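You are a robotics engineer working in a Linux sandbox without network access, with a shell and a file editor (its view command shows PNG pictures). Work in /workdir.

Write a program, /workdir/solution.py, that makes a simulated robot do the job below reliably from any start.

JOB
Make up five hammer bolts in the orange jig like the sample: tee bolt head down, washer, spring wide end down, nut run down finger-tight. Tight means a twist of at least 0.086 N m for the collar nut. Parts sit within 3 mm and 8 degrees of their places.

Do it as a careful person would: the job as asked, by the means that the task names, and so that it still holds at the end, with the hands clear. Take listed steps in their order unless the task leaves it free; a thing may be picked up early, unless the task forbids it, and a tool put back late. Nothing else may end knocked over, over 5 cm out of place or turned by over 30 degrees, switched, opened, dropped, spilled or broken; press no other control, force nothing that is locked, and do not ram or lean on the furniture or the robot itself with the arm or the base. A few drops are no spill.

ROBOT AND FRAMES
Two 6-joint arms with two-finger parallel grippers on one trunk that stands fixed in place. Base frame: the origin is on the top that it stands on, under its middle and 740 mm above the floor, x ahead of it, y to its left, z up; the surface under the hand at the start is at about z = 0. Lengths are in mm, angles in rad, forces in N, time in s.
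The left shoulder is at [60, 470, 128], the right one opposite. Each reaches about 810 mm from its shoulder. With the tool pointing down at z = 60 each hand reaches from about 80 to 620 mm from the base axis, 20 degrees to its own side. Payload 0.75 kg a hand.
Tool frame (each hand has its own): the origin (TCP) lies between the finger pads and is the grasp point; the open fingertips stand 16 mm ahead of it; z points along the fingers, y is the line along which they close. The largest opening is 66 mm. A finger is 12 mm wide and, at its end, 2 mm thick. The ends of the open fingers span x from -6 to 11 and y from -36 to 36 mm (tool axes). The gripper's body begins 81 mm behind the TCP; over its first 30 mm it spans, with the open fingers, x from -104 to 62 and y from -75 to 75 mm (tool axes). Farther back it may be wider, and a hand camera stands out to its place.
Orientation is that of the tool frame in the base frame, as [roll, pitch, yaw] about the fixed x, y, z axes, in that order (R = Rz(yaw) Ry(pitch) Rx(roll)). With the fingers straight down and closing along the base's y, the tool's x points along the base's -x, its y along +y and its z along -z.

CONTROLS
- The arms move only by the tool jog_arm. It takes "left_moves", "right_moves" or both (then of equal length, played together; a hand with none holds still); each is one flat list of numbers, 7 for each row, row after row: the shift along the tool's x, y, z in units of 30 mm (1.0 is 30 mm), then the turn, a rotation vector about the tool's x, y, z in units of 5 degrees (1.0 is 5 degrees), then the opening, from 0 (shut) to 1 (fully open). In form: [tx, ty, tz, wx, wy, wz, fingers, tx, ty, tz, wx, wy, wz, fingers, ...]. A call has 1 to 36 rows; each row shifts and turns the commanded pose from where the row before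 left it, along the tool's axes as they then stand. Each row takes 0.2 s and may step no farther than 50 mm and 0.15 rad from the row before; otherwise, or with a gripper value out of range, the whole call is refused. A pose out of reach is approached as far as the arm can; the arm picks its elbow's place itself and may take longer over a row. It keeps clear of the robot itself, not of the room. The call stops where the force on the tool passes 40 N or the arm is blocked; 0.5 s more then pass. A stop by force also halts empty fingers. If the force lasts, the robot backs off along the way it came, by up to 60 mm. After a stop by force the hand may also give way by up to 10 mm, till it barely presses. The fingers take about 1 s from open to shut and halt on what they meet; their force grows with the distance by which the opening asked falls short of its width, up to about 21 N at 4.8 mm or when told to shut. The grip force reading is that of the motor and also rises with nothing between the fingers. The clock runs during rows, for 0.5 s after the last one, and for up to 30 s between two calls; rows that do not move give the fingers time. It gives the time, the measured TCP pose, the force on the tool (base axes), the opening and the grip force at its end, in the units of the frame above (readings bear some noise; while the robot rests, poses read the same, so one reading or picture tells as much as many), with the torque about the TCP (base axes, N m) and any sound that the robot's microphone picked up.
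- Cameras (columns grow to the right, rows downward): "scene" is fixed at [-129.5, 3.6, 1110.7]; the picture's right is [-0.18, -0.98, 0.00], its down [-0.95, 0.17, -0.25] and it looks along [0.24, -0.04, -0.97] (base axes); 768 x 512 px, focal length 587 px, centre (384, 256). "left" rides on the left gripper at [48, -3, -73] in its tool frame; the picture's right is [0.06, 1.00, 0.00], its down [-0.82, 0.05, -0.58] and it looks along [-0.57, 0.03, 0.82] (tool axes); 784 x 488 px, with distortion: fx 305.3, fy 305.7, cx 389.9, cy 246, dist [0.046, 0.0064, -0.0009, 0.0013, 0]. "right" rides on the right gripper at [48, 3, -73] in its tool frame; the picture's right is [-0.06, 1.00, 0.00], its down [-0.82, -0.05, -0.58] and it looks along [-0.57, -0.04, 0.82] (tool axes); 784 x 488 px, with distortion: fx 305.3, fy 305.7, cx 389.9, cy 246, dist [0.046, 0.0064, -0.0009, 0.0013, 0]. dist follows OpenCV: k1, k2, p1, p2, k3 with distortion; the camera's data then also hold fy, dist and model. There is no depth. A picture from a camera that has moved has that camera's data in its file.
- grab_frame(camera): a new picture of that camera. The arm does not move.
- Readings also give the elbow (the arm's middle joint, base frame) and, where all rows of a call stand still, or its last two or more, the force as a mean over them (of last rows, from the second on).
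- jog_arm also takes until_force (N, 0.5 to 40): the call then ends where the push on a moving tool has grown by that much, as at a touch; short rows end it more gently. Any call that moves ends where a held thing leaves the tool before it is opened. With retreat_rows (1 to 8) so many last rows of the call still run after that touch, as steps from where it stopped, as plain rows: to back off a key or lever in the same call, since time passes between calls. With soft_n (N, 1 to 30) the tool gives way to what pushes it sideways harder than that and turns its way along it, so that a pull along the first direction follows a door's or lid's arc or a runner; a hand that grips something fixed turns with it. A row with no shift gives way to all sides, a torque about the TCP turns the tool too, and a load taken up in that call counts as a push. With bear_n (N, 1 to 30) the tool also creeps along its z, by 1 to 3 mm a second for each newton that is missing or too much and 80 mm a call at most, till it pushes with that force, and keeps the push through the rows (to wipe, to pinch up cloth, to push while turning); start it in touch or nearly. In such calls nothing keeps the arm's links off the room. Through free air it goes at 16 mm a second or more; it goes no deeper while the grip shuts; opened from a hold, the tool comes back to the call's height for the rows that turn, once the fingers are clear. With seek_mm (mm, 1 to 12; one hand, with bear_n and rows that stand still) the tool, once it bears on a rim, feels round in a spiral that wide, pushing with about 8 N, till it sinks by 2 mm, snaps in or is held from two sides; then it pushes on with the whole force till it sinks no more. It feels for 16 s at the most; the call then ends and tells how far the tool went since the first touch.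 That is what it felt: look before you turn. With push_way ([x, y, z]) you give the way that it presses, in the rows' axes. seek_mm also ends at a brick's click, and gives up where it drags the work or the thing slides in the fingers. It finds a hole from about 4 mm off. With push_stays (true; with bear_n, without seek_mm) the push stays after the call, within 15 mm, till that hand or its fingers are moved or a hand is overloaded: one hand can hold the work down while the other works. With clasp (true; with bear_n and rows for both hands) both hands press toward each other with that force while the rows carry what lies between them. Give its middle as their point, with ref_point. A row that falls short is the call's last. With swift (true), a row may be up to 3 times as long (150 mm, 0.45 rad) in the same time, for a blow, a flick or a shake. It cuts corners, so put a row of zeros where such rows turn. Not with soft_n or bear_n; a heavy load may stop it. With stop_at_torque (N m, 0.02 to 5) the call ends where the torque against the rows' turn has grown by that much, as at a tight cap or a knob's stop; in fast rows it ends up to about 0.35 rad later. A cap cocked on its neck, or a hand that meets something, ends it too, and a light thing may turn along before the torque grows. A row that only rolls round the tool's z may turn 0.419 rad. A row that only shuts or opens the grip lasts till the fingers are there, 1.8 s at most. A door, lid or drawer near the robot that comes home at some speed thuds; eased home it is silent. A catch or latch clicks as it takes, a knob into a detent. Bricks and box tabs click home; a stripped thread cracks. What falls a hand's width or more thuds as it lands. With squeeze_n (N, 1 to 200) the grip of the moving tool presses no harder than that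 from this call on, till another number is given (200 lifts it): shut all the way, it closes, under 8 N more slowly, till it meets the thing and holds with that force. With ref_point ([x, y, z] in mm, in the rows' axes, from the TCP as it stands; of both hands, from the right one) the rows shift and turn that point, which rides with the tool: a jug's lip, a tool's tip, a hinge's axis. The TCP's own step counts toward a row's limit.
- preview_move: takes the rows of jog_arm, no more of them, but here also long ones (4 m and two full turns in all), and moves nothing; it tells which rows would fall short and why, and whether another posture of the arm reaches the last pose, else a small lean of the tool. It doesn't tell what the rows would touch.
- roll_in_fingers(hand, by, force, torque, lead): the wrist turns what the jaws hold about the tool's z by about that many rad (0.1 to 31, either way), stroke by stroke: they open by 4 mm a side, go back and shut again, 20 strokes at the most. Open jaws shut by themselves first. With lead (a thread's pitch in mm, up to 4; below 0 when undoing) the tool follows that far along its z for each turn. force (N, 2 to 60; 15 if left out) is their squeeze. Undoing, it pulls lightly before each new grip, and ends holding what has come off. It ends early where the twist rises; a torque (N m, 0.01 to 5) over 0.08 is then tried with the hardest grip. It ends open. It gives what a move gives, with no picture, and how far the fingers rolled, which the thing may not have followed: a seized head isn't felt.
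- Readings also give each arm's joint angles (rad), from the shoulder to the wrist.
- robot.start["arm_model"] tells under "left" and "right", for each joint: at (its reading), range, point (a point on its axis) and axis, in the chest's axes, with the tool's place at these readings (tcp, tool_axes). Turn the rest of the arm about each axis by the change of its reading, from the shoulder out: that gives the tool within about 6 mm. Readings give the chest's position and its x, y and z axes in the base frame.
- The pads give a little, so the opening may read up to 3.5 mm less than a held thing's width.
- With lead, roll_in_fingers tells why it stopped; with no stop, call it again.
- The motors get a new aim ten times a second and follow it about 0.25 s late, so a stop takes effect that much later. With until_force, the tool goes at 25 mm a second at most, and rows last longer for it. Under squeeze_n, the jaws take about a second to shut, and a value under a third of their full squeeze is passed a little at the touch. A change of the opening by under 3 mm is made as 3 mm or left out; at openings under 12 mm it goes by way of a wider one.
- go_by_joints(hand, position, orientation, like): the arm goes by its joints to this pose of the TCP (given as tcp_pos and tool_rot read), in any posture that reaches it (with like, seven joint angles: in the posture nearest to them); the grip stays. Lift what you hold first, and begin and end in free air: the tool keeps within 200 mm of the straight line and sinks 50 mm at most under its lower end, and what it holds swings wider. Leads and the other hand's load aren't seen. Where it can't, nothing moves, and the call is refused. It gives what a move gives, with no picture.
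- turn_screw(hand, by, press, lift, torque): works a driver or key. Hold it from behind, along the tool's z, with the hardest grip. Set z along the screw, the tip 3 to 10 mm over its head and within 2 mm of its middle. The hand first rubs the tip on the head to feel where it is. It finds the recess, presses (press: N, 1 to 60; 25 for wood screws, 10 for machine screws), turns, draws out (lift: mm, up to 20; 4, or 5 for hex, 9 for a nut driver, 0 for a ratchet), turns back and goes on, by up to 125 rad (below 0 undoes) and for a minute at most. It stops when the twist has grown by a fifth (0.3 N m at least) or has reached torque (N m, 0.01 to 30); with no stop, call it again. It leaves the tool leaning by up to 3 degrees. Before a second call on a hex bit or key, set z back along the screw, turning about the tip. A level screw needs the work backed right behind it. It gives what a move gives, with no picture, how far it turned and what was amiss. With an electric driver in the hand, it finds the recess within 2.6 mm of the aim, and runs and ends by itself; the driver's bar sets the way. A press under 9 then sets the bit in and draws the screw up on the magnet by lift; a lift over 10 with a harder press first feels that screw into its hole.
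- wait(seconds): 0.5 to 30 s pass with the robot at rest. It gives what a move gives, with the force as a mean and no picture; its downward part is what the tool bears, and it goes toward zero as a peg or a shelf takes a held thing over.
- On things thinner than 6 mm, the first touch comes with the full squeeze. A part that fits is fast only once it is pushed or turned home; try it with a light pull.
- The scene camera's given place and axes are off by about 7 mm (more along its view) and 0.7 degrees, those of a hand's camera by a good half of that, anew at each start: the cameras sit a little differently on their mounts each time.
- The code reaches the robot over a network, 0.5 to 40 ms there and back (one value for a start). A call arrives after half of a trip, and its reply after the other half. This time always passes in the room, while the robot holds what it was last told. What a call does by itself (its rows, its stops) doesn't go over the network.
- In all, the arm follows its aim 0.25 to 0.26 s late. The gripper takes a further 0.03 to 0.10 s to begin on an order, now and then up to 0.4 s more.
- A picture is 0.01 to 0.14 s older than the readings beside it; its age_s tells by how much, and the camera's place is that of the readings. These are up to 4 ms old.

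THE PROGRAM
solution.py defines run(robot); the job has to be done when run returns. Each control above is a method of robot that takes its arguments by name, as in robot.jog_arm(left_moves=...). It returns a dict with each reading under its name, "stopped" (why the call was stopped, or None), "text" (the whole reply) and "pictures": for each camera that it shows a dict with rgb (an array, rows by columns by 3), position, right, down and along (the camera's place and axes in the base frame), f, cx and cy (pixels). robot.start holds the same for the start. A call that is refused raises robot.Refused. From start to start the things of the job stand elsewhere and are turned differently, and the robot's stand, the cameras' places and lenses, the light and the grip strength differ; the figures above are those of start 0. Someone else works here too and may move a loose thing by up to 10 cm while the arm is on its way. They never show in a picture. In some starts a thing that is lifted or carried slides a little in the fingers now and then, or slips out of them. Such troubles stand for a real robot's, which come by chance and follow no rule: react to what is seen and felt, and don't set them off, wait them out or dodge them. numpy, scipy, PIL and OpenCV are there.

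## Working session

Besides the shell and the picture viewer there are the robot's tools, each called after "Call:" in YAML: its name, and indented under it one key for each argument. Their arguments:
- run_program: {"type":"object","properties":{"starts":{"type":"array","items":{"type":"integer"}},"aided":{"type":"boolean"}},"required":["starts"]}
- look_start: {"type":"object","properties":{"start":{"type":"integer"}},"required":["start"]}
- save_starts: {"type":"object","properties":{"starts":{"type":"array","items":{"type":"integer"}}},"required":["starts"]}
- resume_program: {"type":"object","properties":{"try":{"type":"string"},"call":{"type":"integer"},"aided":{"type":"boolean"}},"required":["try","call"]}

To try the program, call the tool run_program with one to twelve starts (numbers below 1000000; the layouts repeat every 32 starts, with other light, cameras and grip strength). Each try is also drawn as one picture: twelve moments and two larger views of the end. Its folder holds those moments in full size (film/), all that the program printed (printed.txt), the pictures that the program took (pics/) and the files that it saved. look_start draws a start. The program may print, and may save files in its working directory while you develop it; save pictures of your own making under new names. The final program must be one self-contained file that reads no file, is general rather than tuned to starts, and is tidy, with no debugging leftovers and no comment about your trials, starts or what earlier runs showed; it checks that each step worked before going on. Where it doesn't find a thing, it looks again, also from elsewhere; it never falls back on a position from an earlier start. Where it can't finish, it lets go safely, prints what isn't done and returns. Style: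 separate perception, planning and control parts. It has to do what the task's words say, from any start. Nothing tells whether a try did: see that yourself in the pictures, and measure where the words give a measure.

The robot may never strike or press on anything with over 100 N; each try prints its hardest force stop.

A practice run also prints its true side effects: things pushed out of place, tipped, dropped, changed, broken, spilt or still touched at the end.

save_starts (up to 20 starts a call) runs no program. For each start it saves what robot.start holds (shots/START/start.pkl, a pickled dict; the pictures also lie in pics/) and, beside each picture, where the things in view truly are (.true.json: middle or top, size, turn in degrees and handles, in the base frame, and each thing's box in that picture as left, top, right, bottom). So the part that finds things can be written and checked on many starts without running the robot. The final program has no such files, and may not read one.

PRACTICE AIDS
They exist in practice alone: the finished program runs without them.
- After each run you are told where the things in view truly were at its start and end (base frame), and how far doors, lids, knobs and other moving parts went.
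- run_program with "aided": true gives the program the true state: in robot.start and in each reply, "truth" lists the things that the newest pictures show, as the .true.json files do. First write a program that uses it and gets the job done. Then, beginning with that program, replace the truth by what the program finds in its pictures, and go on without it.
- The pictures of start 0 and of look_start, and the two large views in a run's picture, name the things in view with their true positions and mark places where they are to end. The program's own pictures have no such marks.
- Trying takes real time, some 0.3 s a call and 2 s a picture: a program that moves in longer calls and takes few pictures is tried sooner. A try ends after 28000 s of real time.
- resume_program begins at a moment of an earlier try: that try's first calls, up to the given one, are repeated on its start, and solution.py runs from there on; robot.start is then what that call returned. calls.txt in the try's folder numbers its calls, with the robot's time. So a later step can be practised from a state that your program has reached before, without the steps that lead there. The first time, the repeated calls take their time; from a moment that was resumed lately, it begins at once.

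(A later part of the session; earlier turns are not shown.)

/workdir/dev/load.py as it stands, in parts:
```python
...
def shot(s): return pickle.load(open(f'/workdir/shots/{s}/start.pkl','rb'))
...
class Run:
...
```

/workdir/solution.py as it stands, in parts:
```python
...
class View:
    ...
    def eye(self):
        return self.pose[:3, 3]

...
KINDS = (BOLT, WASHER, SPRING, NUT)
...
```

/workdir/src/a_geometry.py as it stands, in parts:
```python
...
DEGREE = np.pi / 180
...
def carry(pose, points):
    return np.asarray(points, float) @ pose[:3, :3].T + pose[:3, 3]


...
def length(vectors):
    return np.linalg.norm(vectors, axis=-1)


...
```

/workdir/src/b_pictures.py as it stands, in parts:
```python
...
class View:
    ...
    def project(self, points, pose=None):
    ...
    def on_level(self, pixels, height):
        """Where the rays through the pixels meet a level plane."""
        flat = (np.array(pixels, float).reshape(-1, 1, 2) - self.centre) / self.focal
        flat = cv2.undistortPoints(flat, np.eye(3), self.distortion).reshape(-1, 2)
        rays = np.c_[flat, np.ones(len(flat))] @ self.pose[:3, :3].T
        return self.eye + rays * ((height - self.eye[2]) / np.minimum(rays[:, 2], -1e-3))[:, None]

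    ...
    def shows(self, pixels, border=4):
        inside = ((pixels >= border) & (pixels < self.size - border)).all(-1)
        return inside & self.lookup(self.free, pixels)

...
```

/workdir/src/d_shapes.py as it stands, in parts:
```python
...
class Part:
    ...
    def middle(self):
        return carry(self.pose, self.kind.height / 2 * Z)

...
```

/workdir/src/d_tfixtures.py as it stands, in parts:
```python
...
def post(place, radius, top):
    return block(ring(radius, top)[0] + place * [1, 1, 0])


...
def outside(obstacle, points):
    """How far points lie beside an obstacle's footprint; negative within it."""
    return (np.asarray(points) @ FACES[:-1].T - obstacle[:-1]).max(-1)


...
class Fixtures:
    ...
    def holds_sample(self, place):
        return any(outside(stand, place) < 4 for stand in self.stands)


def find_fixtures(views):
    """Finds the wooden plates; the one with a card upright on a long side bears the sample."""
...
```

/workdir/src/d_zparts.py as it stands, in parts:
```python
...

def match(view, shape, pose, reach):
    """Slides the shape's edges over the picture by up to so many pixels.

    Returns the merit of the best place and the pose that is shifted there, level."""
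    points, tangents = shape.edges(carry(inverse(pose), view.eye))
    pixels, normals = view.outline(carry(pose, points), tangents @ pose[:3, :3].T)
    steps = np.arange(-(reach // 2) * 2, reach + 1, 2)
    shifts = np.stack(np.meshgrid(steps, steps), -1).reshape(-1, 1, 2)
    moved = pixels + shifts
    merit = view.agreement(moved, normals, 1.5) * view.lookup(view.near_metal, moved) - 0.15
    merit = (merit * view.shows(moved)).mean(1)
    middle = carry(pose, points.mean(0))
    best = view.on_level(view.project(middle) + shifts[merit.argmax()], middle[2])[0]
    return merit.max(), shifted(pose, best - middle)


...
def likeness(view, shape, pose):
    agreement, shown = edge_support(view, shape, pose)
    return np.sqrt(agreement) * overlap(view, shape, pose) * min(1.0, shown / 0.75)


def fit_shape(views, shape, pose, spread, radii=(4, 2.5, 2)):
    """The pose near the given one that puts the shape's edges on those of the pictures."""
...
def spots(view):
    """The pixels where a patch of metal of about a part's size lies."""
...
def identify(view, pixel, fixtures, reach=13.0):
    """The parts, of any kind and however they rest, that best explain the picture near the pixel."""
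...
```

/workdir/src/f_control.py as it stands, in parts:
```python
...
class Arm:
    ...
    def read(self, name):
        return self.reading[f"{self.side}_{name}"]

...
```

```bash
cd /workdir && cat src/e_planning.py src/f_control.py src/g_bench.py
```

```text
# =============================================================================
# Planning: reach, clearance and paths
# =============================================================================

FULL_OPENING = 66.0
FINGERTIP = 16.0
WRIST_BEHIND = 200.0
WRIST_REACH = 598.0
ELBOW_OUTWARD = 36.0
HAND_OUTWARD = 105.0
SIGHT_LINE = np.array([-np.sin(9 * DEGREE), 0, np.cos(9 * DEGREE)])


def upright(heading):
    """The tool's rotation with the fingers down and the camera looking toward the heading."""
    return turn(heading * Z) @ POINTING_DOWN


def joints_at(model, pose):
    """The joint angles for a world pose in the elbow-up posture, or None.

    The elbow may not swing out beside the robot's foot, where a wall can stand."""
    chain = model.chain
    wrist = carry(inverse(model.base) @ pose, -WRIST_BEHIND * Z) - chain.shoulder
    if not 130 < length(wrist) < WRIST_REACH:
        return None
    waist, fold = bearing(wrist), 2 * np.arccos(length(wrist) / (WRIST_REACH + 10))
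    shoulder, elbow = np.arctan2(length(wrist[:2]), wrist[2]) - fold / 2 - 0.2, fold + 0.2
    roll = wrapped(bearing(-pose[:3, 0] @ model.base[:3, :3]) - waist)
    sense = np.sign(chain.axes[0, 2])
    seed = np.array([sense * waist, shoulder, elbow, 0, np.pi - shoulder - elbow, -sense * roll])
    joints = model.joints_for(pose, seed)
    if joints is None:
        return None
    joints[5] = wrapped(joints[5])
    inside = (joints > chain.limits[:, 0] + 0.05).all() and (joints < chain.limits[:, 1] - 0.05).all()
    tucked = abs(chain.elbow(joints)[1]) < abs(chain.shoulder[1]) + ELBOW_OUTWARD
    return joints if inside and tucked and abs(joints[3]) < 1.3 and joints[4] > 0.25 else None


def joint_path(model, start, pose, pace):
    """Joint angles, row by row, that swing the tool round the shoulder to the pose, or None."""
    goal = joints_at(model, pose)
    if goal is None:
        return None
    ends = np.array([model.tool(start)[:3, 3], pose[:3, 3]]) - model.shoulder
    radii, angles = length(ends[:, :2]), np.unwrap(np.arctan2(ends[:, 1], ends[:, 0]))
    way = length([np.diff(radii)[0], radii.max() * np.diff(angles)[0], np.diff(ends[:, 2])[0]])
    twist = abs(goal - start)[[0, 3, 5]].sum() + abs((goal - start)[[1, 2, 4]].sum())
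    count = int(np.ceil(1.3 * max(way / pace, twist / 0.11, 0.1)))
    path = []
    for share in np.arange(1, count + 1) / count:
        share -= 0.3 * np.sin(2 * np.pi * share) / (2 * np.pi)
        mix = np.array([1 - share, share])
        seed = mix @ [start, goal]
        position = model.shoulder + mix @ radii * toward(mix @ angles) + mix @ ends[:, 2] * Z
        joints = model.joints_for(frame(position, model.tool(seed)[:3, :3]), seed)
        path.append(seed if joints is None else joints)
    return path


def finger_balls(opening):
    rows = []
    for up, thick in ((0, 3), (8, 6), (18, 10), (30, 15), (42, 20), (55, 28), (70, 42)):
        across = np.linspace(-6 - 0.15 * up, 9 + 0.22 * up, 3)
        rows += [[x, side * (opening / 2 + y), FINGERTIP - up, up / 14]
                 for x in across for y in (0, thick) for side in (-1, 1)]
    return np.array(rows)


def body_balls():
    grid = list(itertools.product(np.linspace(-98, 56, 8), np.linspace(-69, 69, 7)))
    rim = [(x, y) for x, y in grid if x in (-98, 56) or abs(y) == 69]
    camera = [[x, y, -68, 10] for x in (40, 58) for y in (-16, 16)]
    return np.array([[x, y, -84, 9] for x, y in grid] + [[x, y, -150, 9] for x, y in rim] + camera)


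def hand_balls(opening, held=None):
    """Balls (x, y, z, radius) in the tool frame that outline the hand and what it holds."""
    balls = [finger_balls(opening), body_balls()]
    if held is not None:
        corners = carry(held.pose, held.kind.shape.corners[::2])
        balls.append(np.c_[corners, np.zeros(len(corners))])
    return np.vstack(balls)


def robot_blocks(models):
    """The camera mast and the arms' feet."""
    mast = np.mean([model.base[:3, 3] for model in models], axis=0)
    blocks = [post(mast, 55, 80), post(mast - 10 * X, 36, 1000)]
    for model in models:
        blocks += [post(model.shoulder, 108, 20), post(model.shoulder, 68, 85), post(model.shoulder, 48, 200),
                   post(model.shoulder - 130 * X, 70, 75)]
    return blocks


class Space:
    """The free space among a set of obstacles, for one arm."""

    def __init__(self, model, blocks):
        self.model, self.blocks = model, np.array(blocks)

    def clearance(self, pose, balls):
        """How far the balls stay from the obstacles and from the side of the bench."""
        points = carry(pose, balls[:, :3])
        extents = points @ FACES.T
        near = self.blocks[(extents.min(0) - self.blocks).max(1) < 45]
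        apart = (extents[:, None] - near).max(2).min(1, initial=45)
        sideways = abs(carry(inverse(self.model.base), points)[:, 1]) - abs(self.model.chain.shoulder[1])
        return (np.minimum(apart, HAND_OUTWARD - sideways) - balls[:, 3]).min()

    def admits(self, pose, balls, margin):
        above_table = (carry(pose, balls[:, :3])[:, 2] - balls[:, 3]).min()
        return min(above_table, self.clearance(pose, balls)) >= margin and joints_at(self.model, pose) is not None

    def raised(self, pose, height):
        """The pose at that height, moved toward or from the shoulder until the arm can take it."""
        outward = unit((pose[:3, 3] - self.model.shoulder) * [1, 1, 0])
        for shift in sorted(range(-120, 161, 20), key=abs):
            moved = shifted(pose, shift * outward + max(0.0, height - pose[2, 3]) * Z)
            if joints_at(self.model, moved) is not None:
                return moved
        return None

    def route(self, start, goal, balls, pace):
        """The joint path to the goal at the lowest height that is clear, or None."""
        begin = self.model.tool(start)
        margin = min(12.0, self.clearance(begin, balls) - 1.5, self.clearance(goal, balls) - 1.5)
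        outward = unit((begin[:3, 3] + goal[:3, 3] - 2 * self.model.shoulder) * [1, 1, 0])
        between = frame(self.model.shoulder * [1, 1, 0] + 330 * outward, upright(bearing(outward)))
        for detour, height in itertools.product((False, True), (0, 95, 120, 150, 185, 230)):
            stops = [begin, between, goal] if detour else [begin, goal]
            stops = [self.raised(stop, height) for stop in stops if stop[2, 3] < height - 5] + [goal]
            path = self.through(start, stops, pace)
            if path and all(self.passes(joints, balls, margin) for joints in path):
                return path
        return None

    def through(self, start, stops, pace):
        path = [start]
        for stop in stops:
            leg = None if stop is None else joint_path(self.model, path[-1], stop, pace)
            if leg is None:
                return None
            path += leg + leg[-1:]
        return path[1:-1]

    def passes(self, joints, balls, margin):
        chain = self.model.chain
        tucked = abs(chain.elbow(joints)[1]) < abs(chain.shoulder[1]) + ELBOW_OUTWARD + 10
        return tucked and self.clearance(self.model.tool(joints), balls) >= margin

    def viewpoint(self, target, distance, rotation):
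        """A tool pose that has the target in the picture's free strip, leaning if it must, or None."""
        across = np.cross(unit((target - self.model.shoulder) * [1, 1, 0]), Z)
        aim = self.model.seat[:3, 3] + distance * SIGHT_LINE
        for lean in (0, 0.12, -0.12, 0.25, -0.25, 0.38, -0.38, 0.5, -0.5, 0.62, 0.75):
            leaned = turn(lean * across) @ rotation
            pose = frame(target - leaned @ aim, leaned)
            if self.admits(pose, hand_balls(FULL_OPENING), 12):
                return pose
        return None


# =============================================================================
# Control: one arm
# =============================================================================

class Setback(Exception):
    """A step did not work out."""


class Arm:
    """Moves one arm to poses in the world frame and looks through its camera."""

    DEAD_BAND = np.array([2.7, 14.5, 5.0, 1.0, 3.0, 4.5]) * 1e-3
    ROWS_PER_CALL = 36

    def __init__(self, robot, side):
        self.robot, self.side, self.reading = robot, side, robot.start
        self.outward = 1 if side == "left" else -1
        self.chain = Chain(robot.start["arm_model"][side], robot.start["chest position"])
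        self.model = Calibration(self.chain, inverse(self.read_pose) @ View(robot.start["pictures"][side]).given)
        self.command = self.read_pose
        self.opening = FULL_OPENING
        self.sag = np.array([0.7, 6.5, 1.0, -3.0, -1.0, 2.5]) * 1e-3

    def read(self, name):
        return self.reading[f"{self.side}_{name}"]

    @property
    def read_pose(self):
        return frame(self.read("tcp_pos"), Rotation.from_euler("xyz", self.read("tool_rot")).as_matrix())

    @property
    def joints(self):
        return self.chain.sharpen(np.array(self.read("joint angles"))[Chain.MOVING], self.read_pose)

    @property
    def pose(self):
        return self.model.tool(self.joints)

    @property
    def gap(self):
        return self.read("gripper_width")

    def look(self):
        """A picture, placed in the world, with the joints and the tool's pose at that moment."""
        view = View(self.robot.grab_frame(camera=self.side)["pictures"][self.side])
        view.joints = self.joints
        view.free = past_fingers(view, self.model.seat, self.gap)
        return self.place(view)

    def place(self, view):
        view.tool = self.model.tool(view.joints)
        view.pose = view.tool @ self.model.seat
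        return view

    def jog(self, commands, **options):
        """Plays commanded poses, one a row. Returns why the arm stopped short, or None."""
        for first in range(0, len(commands), self.ROWS_PER_CALL):
            rows = []
            for command in commands[first:first + self.ROWS_PER_CALL]:
                step = inverse(self.command) @ command
                rows += [*step[:3, 3] / 30, *turn_vector(step[:3, :3]) / (5 * DEGREE), self.opening / FULL_OPENING]
                self.command = command
            self.reading = self.robot.jog_arm(**{f"{self.side}_moves": np.round(rows, 6).tolist()}, **options)
            if self.reading["stopped"]:
                self.command = self.read_pose
                return self.reading["stopped"]
        return None

    def restart(self):
        """Makes the commanded pose known again, in free air."""
        joints = self.joints - self.sag
        self.command = self.chain.pose(joints)
        self.reading = self.robot.go_by_joints(
            hand=self.side, position=self.command[:3, 3].tolist(), like=np.insert(joints, 2, 0).tolist(),
            orientation=Rotation.from_matrix(self.command[:3, :3]).as_euler("xyz").tolist())

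    def follow(self, path, free=True, **options):
        """Leads the joints along a path, commanding ahead of it by their friction and sag."""
        path = np.array(path)
        ways = np.clip(np.diff(path, axis=0, prepend=[self.joints]) / 7e-4, -1, 1)
        if len(path) > 2:
            ways[-1] = np.clip((path[-1] - path[-3]) / 7e-4, -1, 1)
        aims = list(path - self.sag + ways * self.DEAD_BAND)
        aims += [aims[-1], path[-1] - self.sag] if free else []
        stop = self.jog([self.chain.pose(aim) for aim in aims], **options)
        if free and not stop:
            self.sag += 0.4 * np.clip(self.joints - path[-1], -0.01, 0.01)
        return stop

    def go(self, pose, pace=12, **options):
        """Moves the short way to a pose nearby."""
        path = joint_path(self.model, self.joints, pose, pace)
        if path is None:
            raise Setback(f"a pose is beyond the {self.side} arm's reach")
        return self.follow(path, **options)

    def travel(self, pose, blocks, held=None):
        """Moves to a pose through free air, past the obstacles."""
        balls = hand_balls(self.gap, held)
        for _ in range(2):
            path = Space(self.model, blocks).route(self.joints, pose, balls, pace=28 if held is None else 20)
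            if path is None:
                raise Setback(f"the {self.side} arm finds no clear way")
            if self.follow(path):
                self.restart()
            if length(difference(pose, self.pose)[:3]) < 10:
                return
            self.restart()
        raise Setback(f"the {self.side} arm was stopped on its way")

    def settle(self, pose, across=0.6, upright=1.0, tries=6):
        """Corrects the pose until the tool stands within so many millimetres of it."""
        for _ in range(tries):
            miss = difference(pose, self.pose)
            if length(miss[:2]) < across and abs(miss[2]) < upright and length(miss[3:]) < 0.8 * DEGREE:
                return True
            self.follow([self.model.joints_for(pose, self.joints)])
        return False

    def set_opening(self, opening, rows=1, **options):
        self.opening = opening
        self.jog([self.command] * rows, **options)
        return self.gap


# =============================================================================
# Control: getting to know the bench
# =============================================================================

UNKNOWN_HEIGHT = 125.0

# Views of the jig: distance along it, range, heading, lean along it and lean across it.
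CALIBRATION_VIEWS = ((90, 260, -0.35, 0, 0), (110, 210, 0.35, 0, 0), (90, 240, 0, -0.45, 0),
                     (110, 210, -0.3, 0, -0.3), (100, 220, 0, 0, 0.35), (120, 200, -1.1, 0, 0),
                     (120, 220, -2.0, -0.2, 0), (100, 210, -2.9, 0, 0), (150, 300, -1.2, -0.6, 0),
                     (40, 190, 0, 0, 0))


class Bench:
    """Both arms and what is known of the things round them."""

    def __init__(self, robot):
        self.robot = robot
        self.arms = [Arm(robot, "left"), Arm(robot, "right")]
        self.fixtures = []
        self.loose = []
        self.stacks = [[] for _ in POCKETS]
        self.surveyed = False
        self.active = None

    def blocks(self, arm, without=()):
        if not self.surveyed:
            return robot_blocks([arm.model]) + [post(arm.model.shoulder, 900, BOLT.height + 15)]
        parts = [part for part in self.loose + sum(self.stacks, []) if part not in without]
        return (robot_blocks([arm.model for arm in self.arms]) + self.fixtures
                + [b for part in parts for b in blocks_of(part)])

    def space(self, arm, without=()):
        return Space(arm.model, self.blocks(arm, without))

    def park(self, arm):
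        arm.travel(arm.model.base @ frame([290, arm.outward * 440, 210], upright(0)), self.blocks(arm))

    def use(self, arm):
        """Gives the bench to this arm."""
        if self.active not in (None, arm):
            self.park(self.active)
        self.active = arm

    def view_of(self, arm, target, distance, rotation):
        """A picture of the target, or None if the camera can't be taken there."""
        pose = self.space(arm).viewpoint(target, distance, rotation)
        if pose is None:
            return None
        self.use(arm)
        arm.travel(pose, self.blocks(arm))
        return arm.look()

    def sight_jig(self, arm, view):
        """Improves the arm's calibration by the jig in this picture."""
        doubt = arm.model.doubt(view.joints, np.clip(view.eye, -JIG_HALF[1], JIG_HALF[1]) * Y)
        empty = [pocket for pocket, stack in zip(POCKETS, self.stacks) if not stack]
        found = fit_jig(view, empty, 2.5 * doubt * view.focal[0] / view.eye[2] + 6)
        if found:
            arm.model.add(view.joints, *found)
            arm.place(view)
        return bool(found)

    def sight_fingers(self, arm, view, reach):
        found = fit_fingers(view, arm.model.seat, arm.gap, reach)
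        if found:
            arm.model.add(None, *found)
            view.free = past_fingers(view, arm.model.seat, arm.gap)
            arm.place(view)
        return bool(found)

    def find_jig(self, arm, guesses):
        """Looks at the guesses (poses in the base frame) until the whole jig is in one picture."""
        guesses = list(guesses)
        for _ in range(12):
            if not guesses:
                break
            arm.model.anchor(guesses.pop(0))
            view = self.view_of(arm, arm.outward * 70 * Y, 340, upright(0))
            if view is None or not self.sight_fingers(arm, view, 10):
                continue
            view.pose = inverse(arm.model.base) @ view.pose
            patch = orange_patch(view)
            if patch is None:
                continue
            if patch[1] < 1.7 * JIG_HALF[1]:
                guesses.insert(1 if length(difference(patch[0], inverse(arm.model.base))[:3]) < 25 else 0, patch[0])
                continue
            arm.model.anchor(patch[0])
            if self.sight_fingers(arm, view, 10) and self.sight_jig(arm, view):
                return
        raise Setback("the jig was not found")

    def calibrate(self):
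        for arm in self.arms:
            arm.restart()
            self.park(arm)
        patch = orange_patch(View(self.robot.grab_frame(camera="scene")["pictures"]["scene"]))
        guesses = ([patch[0]] if patch else []) + [frame([x, 0, 0]) for x in (300, 200, 400, 250, 350)]
        for arm in self.arms:
            self.use(arm)
            self.find_jig(arm, guesses)
            guesses.insert(0, inverse(arm.model.base))
            sightings = 0
            for index, (along, distance, heading, lean_along, lean_across) in enumerate(CALIBRATION_VIEWS):
                rotation = turn([arm.outward * lean_along, lean_across, 0]) @ upright(arm.outward * heading)
                view = self.view_of(arm, arm.outward * along * Y, distance, rotation)
                sightings += view is not None and self.sight_jig(arm, view)
                if view is not None and index < 3:
                    self.sight_fingers(arm, view, 0)
            if sightings < 5:
                raise Setback(f"the {arm.side} camera sees too little of the jig")

    def sweep(self, arm, heading=0.0):
        """Pictures that cover the arm's half of the bench."""
        base = arm.model.base
        for x, lean in ((-20, 0.3), (90, 0.15), (200, 0), (310, 0), (420, 0), (530, -0.15)):
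            rotation = base[:3, :3] @ turn(lean * Y) @ upright(heading)
            view = self.view_of(arm, carry(base, [x, arm.outward * 240, 0]), 330, rotation)
            if view is not None:
                yield view
```

```bash
cd /workdir; cat tmp/t13.py; cat tmp/x2.py; ls runs; ls shots | head -50
```

```text
exec(open('/workdir/dev/load.py').read())
import time
out=[]
for name in sorted(glob.glob('runs/010*'))+['runs/009_start22']:
    R=Run(name[5:]);S=[R.view(n) for n in R.notes if n['tag']=='sweep'];T=R.notes[-1]['things']
    t0=time.time();F=find_fixtures(S)
    print(name,[g.round(2) for g in R.gains.values()],len(F.racks),len(F.stands)) or 0 and print(name,[(int(-b[8]),int(b[0]),int(-b[12]),int(b[4]),int(b[16])) for b in F.racks],[(int(-b[8]),int(b[0]),int(-b[12]),int(b[4]),int(b[16])) for b in F.stands],round(time.time()-t0,1))
    w=np.array([t['centre'] for t in T if t['name']=='wide washer']);off=np.array([40,245,0])-w.min(0)*[1,1,0]
    P=np.array([t['centre'] for t in T])+off
    rb=[post(off,55,80),post(off+[60,470,0],108,20),post(off+[60,-470,0],108,20)]
    for i,v in enumerate(S):
        for px in spots(v):
            p=v.on_level(px,12)[0]
            if abs(p[1]-off[1])>560 or not -70<p[0]-off[0]<660 or F.holds_sample(p) or min(outside(b,p) for b in rb)<0 or length((p-v.eye)[:2])>1.1*v.eye[2]: continue
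            part=identify(v,px,F)[0];d=length(P-part.middle);k=d.argmin()
            out.append((name[5:],i,px,part.kind.name,part.pose,part.score,edge_support(v,part.kind.shape,part.pose)[0],T[k]['name'],d[k],k,len(T)))
    print('  ',round(time.time()-t0),sum(o[0]==name[5:] for o in out),'missed',[T[k]['name'] for k in range(len(T)) if not any(o[0]==name[5:] and o[9]==k and o[8]<5 and o[3] in o[7] for o in out)])
pickle.dump(out,open('tmp/ident.pkl','wb'))
for kind in KINDS:
    good=np.array([o[5:7] for o in out if o[3]==kind.name and o[8]<5 and o[3] in o[7]]);bad=[o for o in out if o[3]==kind.name and not(o[8]<5 and o[3] in o[7])]
    print(kind.name,len(good),np.percentile(good,[0,10,50],axis=0).T.round(2).tolist(),'bad',len(bad),[(o[0][9:],o[1],round(float(o[5]),2),round(float(o[6]),2),int(o[8]),o[7][-4:],int(o[4][2,2]*9)) for o in sorted(bad,key=lambda o:-o[5])[:9]])
np.set_printoptions(precision=1, suppress=True, linewidth=200)
def run(robot):
    b = Bench(robot); b.calibrate()
    robot.tag = 'sweep'; things = {}
    for a in b.arms[::-1]:
        n = 0
        for v in b.sweep(a):
            n += 1
            for t in robot.truth: things[tuple(t['centre'])] = t
        print(n, len(a.model.sightings), end='; ')
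    robot.notes.append(dict(tag='things', things=list(things.values()), bases=[a.model.base for a in b.arms]))
    print([o['stopped'] for n, k, o in robot.log if o.get('stopped')], max(o['left_elbow'][1] for n, k, o in robot.log if 'left_elbow' in o))
002_start1
004_start0
005_start0
006_start0
006_start1
006_start2
007_start0
008_start3
009_start10
009_start22
010_start10
010_start2
010_start20
010_start25
010_start30
010_start8
0
1
10
11
12
13
14
15
16
17
18
19
2
20
21
22
23
24
25
26
27
28
29
3
30
31
4
5
6
7
8
9
```

View /workdir/start0/pics/000_scene.png

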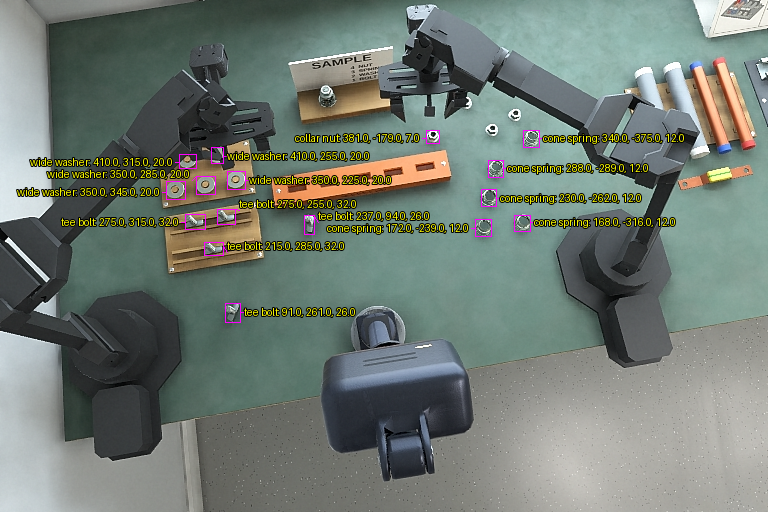

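```bash
cd /workdir && cat >> src/d_zparts.py <<'EOF'


def confirmed(views, part):
    """The part as fitted to, and rated by, all the pictures that have it in plain sight."""
    shape = part.kind.shape
    views = [view for view in views if length((part.middle - view.eye)[:2]) < 1.2 * view.eye[2]
             and view.shows(view.project(carry(part.pose, shape.corners))).mean() > 0.8]
    if len(views) < 2:
        return Part(part.kind, part.pose, 0.85 * part.score)
    pose = fit_shape(views, shape, part.pose, (4, 4, 1.0, 0.02, 0.02, 0.25), (3, 2))
    scores = sorted(likeness(view, shape, fit_shape([view], shape, pose, (1, 1, 0.1, 0.01, 0.01, 0.01), (2,)))
                    for view in views)
    return Part(part.kind, pose, np.mean(scores[-max(2, len(scores) - 1):]))


def merit(part):
    """The score, less for a part that does not stand as such parts mostly do."""
    return part.score * (1.0 if part.tilt < 0.3 else 0.85)


def covers(part, view, pixel):
    outline = cv2.convexHull(view.project(carry(part.pose, part.kind.shape.corners)).astype(np.float32))
    return cv2.pointPolygonTest(outline, tuple(pixel), True) > -2


def find_parts(views, fixtures, allowed):
    """All loose parts that the pictures show at allowed places, the surest first."""
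    found = []
    for view in views:
        for pixel in spots(view):
            place = view.on_level(pixel, 12)[0]
            if (not allowed(place) or length((place - view.eye)[:2]) > 1.1 * view.eye[2]
                    or any(part.score > SURE and covers(part, view, pixel) for part in found)):
                continue
            tries = [part for part in identify(view, pixel, fixtures) if part.score > FAINT]
            found += sorted((confirmed(views, part) for part in tries[:5]), key=merit)[-1:]
    parts = []
    for part in sorted(found, key=merit, reverse=True):
        if part.score > FAINT and all(length((part.middle - other.middle)[:2]) > 22 for other in parts):
            parts.append(part)
    return parts
EOF
sed -i 's/^def match(view, shape, pose, reach):/FAINT, SURE = 0.13, 0.4\n\n\ndef match(view, shape, pose, reach):/' src/d_zparts.py
cat > tmp/t14.py <<'EOF'
exec(open('/workdir/dev/load.py').read())
import time
from multiprocessing import Pool
cv2.setNumThreads(1)
def one(name):
    R=Run(name[5:]);S=[R.view(n) for n in R.notes if n['tag']=='sweep'];T=R.notes[-1]['things']
    t0=time.time();F=find_fixtures(S)
    w=np.array([t['centre'] for t in T if t['name']=='wide washer']);off=np.array([40,245,0])-w.min(0)*[1,1,0]
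    P=np.array([t['centre'] for t in T])+off
    rb=[post(off,55,80),post(off+[60,470,0],108,20),post(off+[60,-470,0],108,20)]
    ok=lambda p: not(abs(p[1]-off[1])>560 or not -70<p[0]-off[0]<660 or F.holds_sample(p) or min(outside(b,p) for b in rb)<0)
    parts=find_parts(S,F,ok);txt=f'{name} {time.time()-t0:.0f}s\n'
    for kind in KINDS:
        l=[]
        for p in parts:
            if p.kind is kind:
                d=length(P-p.middle);k=d.argmin()
                l.append(f"{p.score:.2f}"+(f"t{p.tilt/DEGREE:.0f}" if p.tilt>.3 else '')+(f"/{d[k]:.0f}" if d[k]<30 and kind.name in T[k]['name'] else f"?{p.middle.round().astype(int).tolist()}"+(T[k]['name'][-4:] if d[k]<30 else '')))
        txt+='  '+kind.name+' '+' '.join(l[:9])+f' ({len(l)})\n'
    return txt
with Pool(2) as p: print(''.join(p.map(one,sorted(glob.glob('runs/010*'))+['runs/009_start22'],1)))
EOF
OMP_NUM_THREADS=1 OPENBLAS_NUM_THREADS=1 python3 tmp/t14.py
```

```text
runs/010_start10 45s
  bolt 0.51/1 0.44/2 0.40/1 0.39/2 0.37/1 0.18t89?[-111, 387, 7] 0.15?[239, 70, 28] 0.14?[242, -111, 26] 0.16t87?[-2, 239, 8] (9)
  washer 0.56/0 0.53/2 0.51/1 0.47/1 0.45/1 0.16?[-32, -577, 20] (6)
  spring 0.34/1 0.33/2 0.31/1 0.31/0 0.30/1 (5)
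  nut 0.57/2 0.55/1 0.52?[139, -273, 7] 0.52/1 0.46/1 0.37t112?[-57, -635, 10] 0.34t105?[130, -622, 11] 0.31t109?[218, -96, 15] 0.26t110?[289, 54, 11] (20)
runs/010_start2 32s
  bolt 0.47/1 0.43/1 0.35/1 0.34/2 0.32/2 0.24/30 (6)
  washer 0.61/1 0.61/1 0.59/1 0.55/1 0.52/1 (5)
  spring 0.29/1 0.21/1 0.19/1 0.22t101?[248, 29, 13] 0.16/2 0.15/0 (6)
  nut 0.64/2 0.62/2 0.58/2 0.49/1 0.47/1 0.29t115?[114, 391, 9] 0.26t99?[113, 220, 10] 0.24t115?[-22, 391, 9] 0.23t114?[-109, 391, 11] (12)
runs/010_start20 42s
  bolt 0.54/2 0.45/2 0.42/1 0.41/2 0.34/2 0.33?[-107, 218, 22] 0.32?[-57, 218, 29] 0.31?[-2, -169, 28] 0.18?[87, 218, 23] (9)
  washer 0.63/1 0.57/1 0.56/1 0.50/1 0.48/1 (5)
  spring 0.29/1 0.28/1 0.24/0 0.20/1 0.19t98?[252, 28, 13] 0.14/1 (6)
  nut 0.55?[277, -132, 7] 0.54?[38, -385, 7] 0.51/1 0.49?[125, -263, 7] 0.43?[127, -214, 7] 0.28t101?[113, 220, 12] 0.27t118?[10, -122, 34] 0.26t114?[27, 160, 12] 0.26t112?[114, 392, 9] (16)
runs/010_start25 33s
  bolt 0.49/2 0.43/3 0.38/1 0.35/3 0.28/2 0.26t90?[-309, 55, 6] 0.21?[-107, 219, 24] 0.18?[-25, 219, 30] (8)
  washer 0.66/1 0.64/1 0.60/1 0.56/1 0.51/1 (5)
  spring 0.28/3 0.25/2 0.20/1 0.19/2 0.17/1 0.14t97?[-216, -5, 14] (6)
  nut 0.60/2 0.59?[61, -160, 7] 0.51?[111, -378, 6] 0.51?[17, -388, 7] 0.47?[129, -294, 6] 0.31t115?[-18, 392, 8] 0.29t115?[114, 391, 9] 0.22t114?[-108, 393, 8] 0.19t102?[114, 221, 12] (13)
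runs/010_start30 40s
  bolt 0.53/1 0.50/0 0.45/2 0.40/1 0.40/1 0.19?[-261, -60, 26] 0.20t89?[-109, 390, 6] 0.17?[245, 76, 26] 0.19t90?[-24, -595, 12] (10)
  washer 0.64/2 0.60/1 0.58/1 0.56/1 0.53/1 (5)
  spring 0.29/0 0.28/1 0.26/1 0.19/1 0.19/2 0.15t101?[255, -99, 13] (6)
  nut 0.57?[252, -386, 5] 0.56?[96, -382, 7] 0.56/1 0.54/1 0.53?[87, -256, 7] 0.37t112?[-58, -635, 10] 0.33t107?[130, -627, 11] 0.26t105?[96, -576, 17] 0.21t113?[254, 3, 10] (20)
runs/010_start8 29s
  bolt 0.55/1 0.53/2 0.46/1 0.45/1 0.45/2 0.33?[-357, 40, 26] 0.20?[-51, 218, 22] 0.17?[85, 218, 24] (8)
  washer 0.74/1 0.69/1 0.63/1 0.63/1 0.57/2 (5)
  spring 0.43/1 0.33/1 0.31/1 0.31/1 0.30/1 0.19t99?[256, 24, 12] (6)
  nut 0.62?[179, -259, 8] 0.58/2 0.58?[282, -93, 9] 0.57/4 0.56/2 0.28t116?[-39, -122, 8] 0.24t102?[-20, 220, 10] 0.20?[242, -62, 7] 0.23t115?[-17, 393, 6] (19)
runs/009_start22 34s
  bolt 0.42/2 0.41/1 0.39/2 0.38/1 0.33/28 0.30?[238, -80, 26] 0.22?[-293, -46, 26] 0.22t90?[-364, 55, 6] 0.18t89?[-360, 446, 7] (10)
  washer 0.62/1 0.54/1 0.54/1 0.50/1 0.45/1 (5)
  spring 0.31/2 0.30/1 0.20/1 0.20/1 0.19/1 (5)
  nut 0.58?[265, -134, 7] 0.52/2 0.49/0 0.47?[152, -442, 5] 0.42/1 0.29t115?[-21, 392, 10] 0.27t101?[-21, 221, 13] 0.19?[-353, -56, 6] 0.23t104?[117, 221, 11] (15)
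```

```bash
cd /workdir && python3 - <<'EOF'
exec(open('/workdir/dev/load.py').read())
s=shot(0)
print(np.array(s['arm_model']['left']['range']))
import json
print(json.dumps(json.load(open(glob.glob('shots/0/pics/*scene.true.json')[0])))[:900])
EOF
cat runs/009_start22/printed.txt | head -20; ls runs/009_start22 runs/009_start22/film
```

```text
[[-3.05  3.05]
 [-1.82  1.22]
 [ 0.    0.  ]
 [ 0.03  3.11]
 [-3.05  3.05]
 [-1.83  2.2 ]
 [-3.05  3.05]]
{"time_s": 0.0, "things": [{"name": "tee bolt", "centre": [91.0, 261.0, 26.0], "size": [34.0, 12.0, 52.0], "yaw": -32.0, "tilt": 0, "foot_top_z": [0.0, 52.0], "box": [225, 303, 240, 322]}, {"name": "wide washer", "centre": [350.0, 345.0, 20.0], "size": [36.0, 36.0, 4.0], "yaw": -90.0, "tilt": 0, "foot_top_z": [18.0, 22.0], "box": [166, 181, 185, 199]}, {"name": "cone spring", "centre": [172.0, -239.0, 12.0], "size": [32.0, 32.0, 24.0], "yaw": -70.0, "tilt": 0, "foot_top_z": [0.0, 24.0], "box": [475, 219, 491, 236]}, {"name": "tee bolt", "centre": [215.0, 285.0, 32.0], "size": [34.0, 12.0, 52.0], "yaw": -90.0, "tilt": 0, "foot_top_z": [6.0, 58.0], "box": [204, 242, 223, 255]}, {"name": "wide washer", "centre": [350.0, 285.0, 20.0], "size": [36.0, 36.0, 4.0], "yaw": -90.0, "tilt": 0, "foot_top_z": [18.0, 22.0], "box": [196, 176, 215, 194]}, {"name": "cone spring", "centre": [168.0, -316.0,
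left [-6.6  2.  -0.5  0.4 -0.2 -1.1  0.2 -0.4 -1.5 -1.   0.5  2.3  3.9 -1.4 -0.5  0.2  0.1]
right [-1.7 -2.3 -0.7  0.  -0.4 -1.9  0.3  0.   1.4 -0.3 -1.7  1.9  0.3 -3.1 -0.4  0.3 -0.1]
stopped in row 8 (left hand): the arm was blocked; the commanded pose is now the measured one
calls 158 clock [318.9] cpu 7
runs/009_start22:
calls.txt
film
film.png
log.pkl
pics
printed.txt
solution.py

runs/009_start22/film:
00_0s.png
01_15s.png
02_31s.png
03_64s.png
04_84s.png
05_104s.png
06_127s.png
07_155s.png
08_187s.png
09_231s.png
10_278s.png
11_319s.png
```

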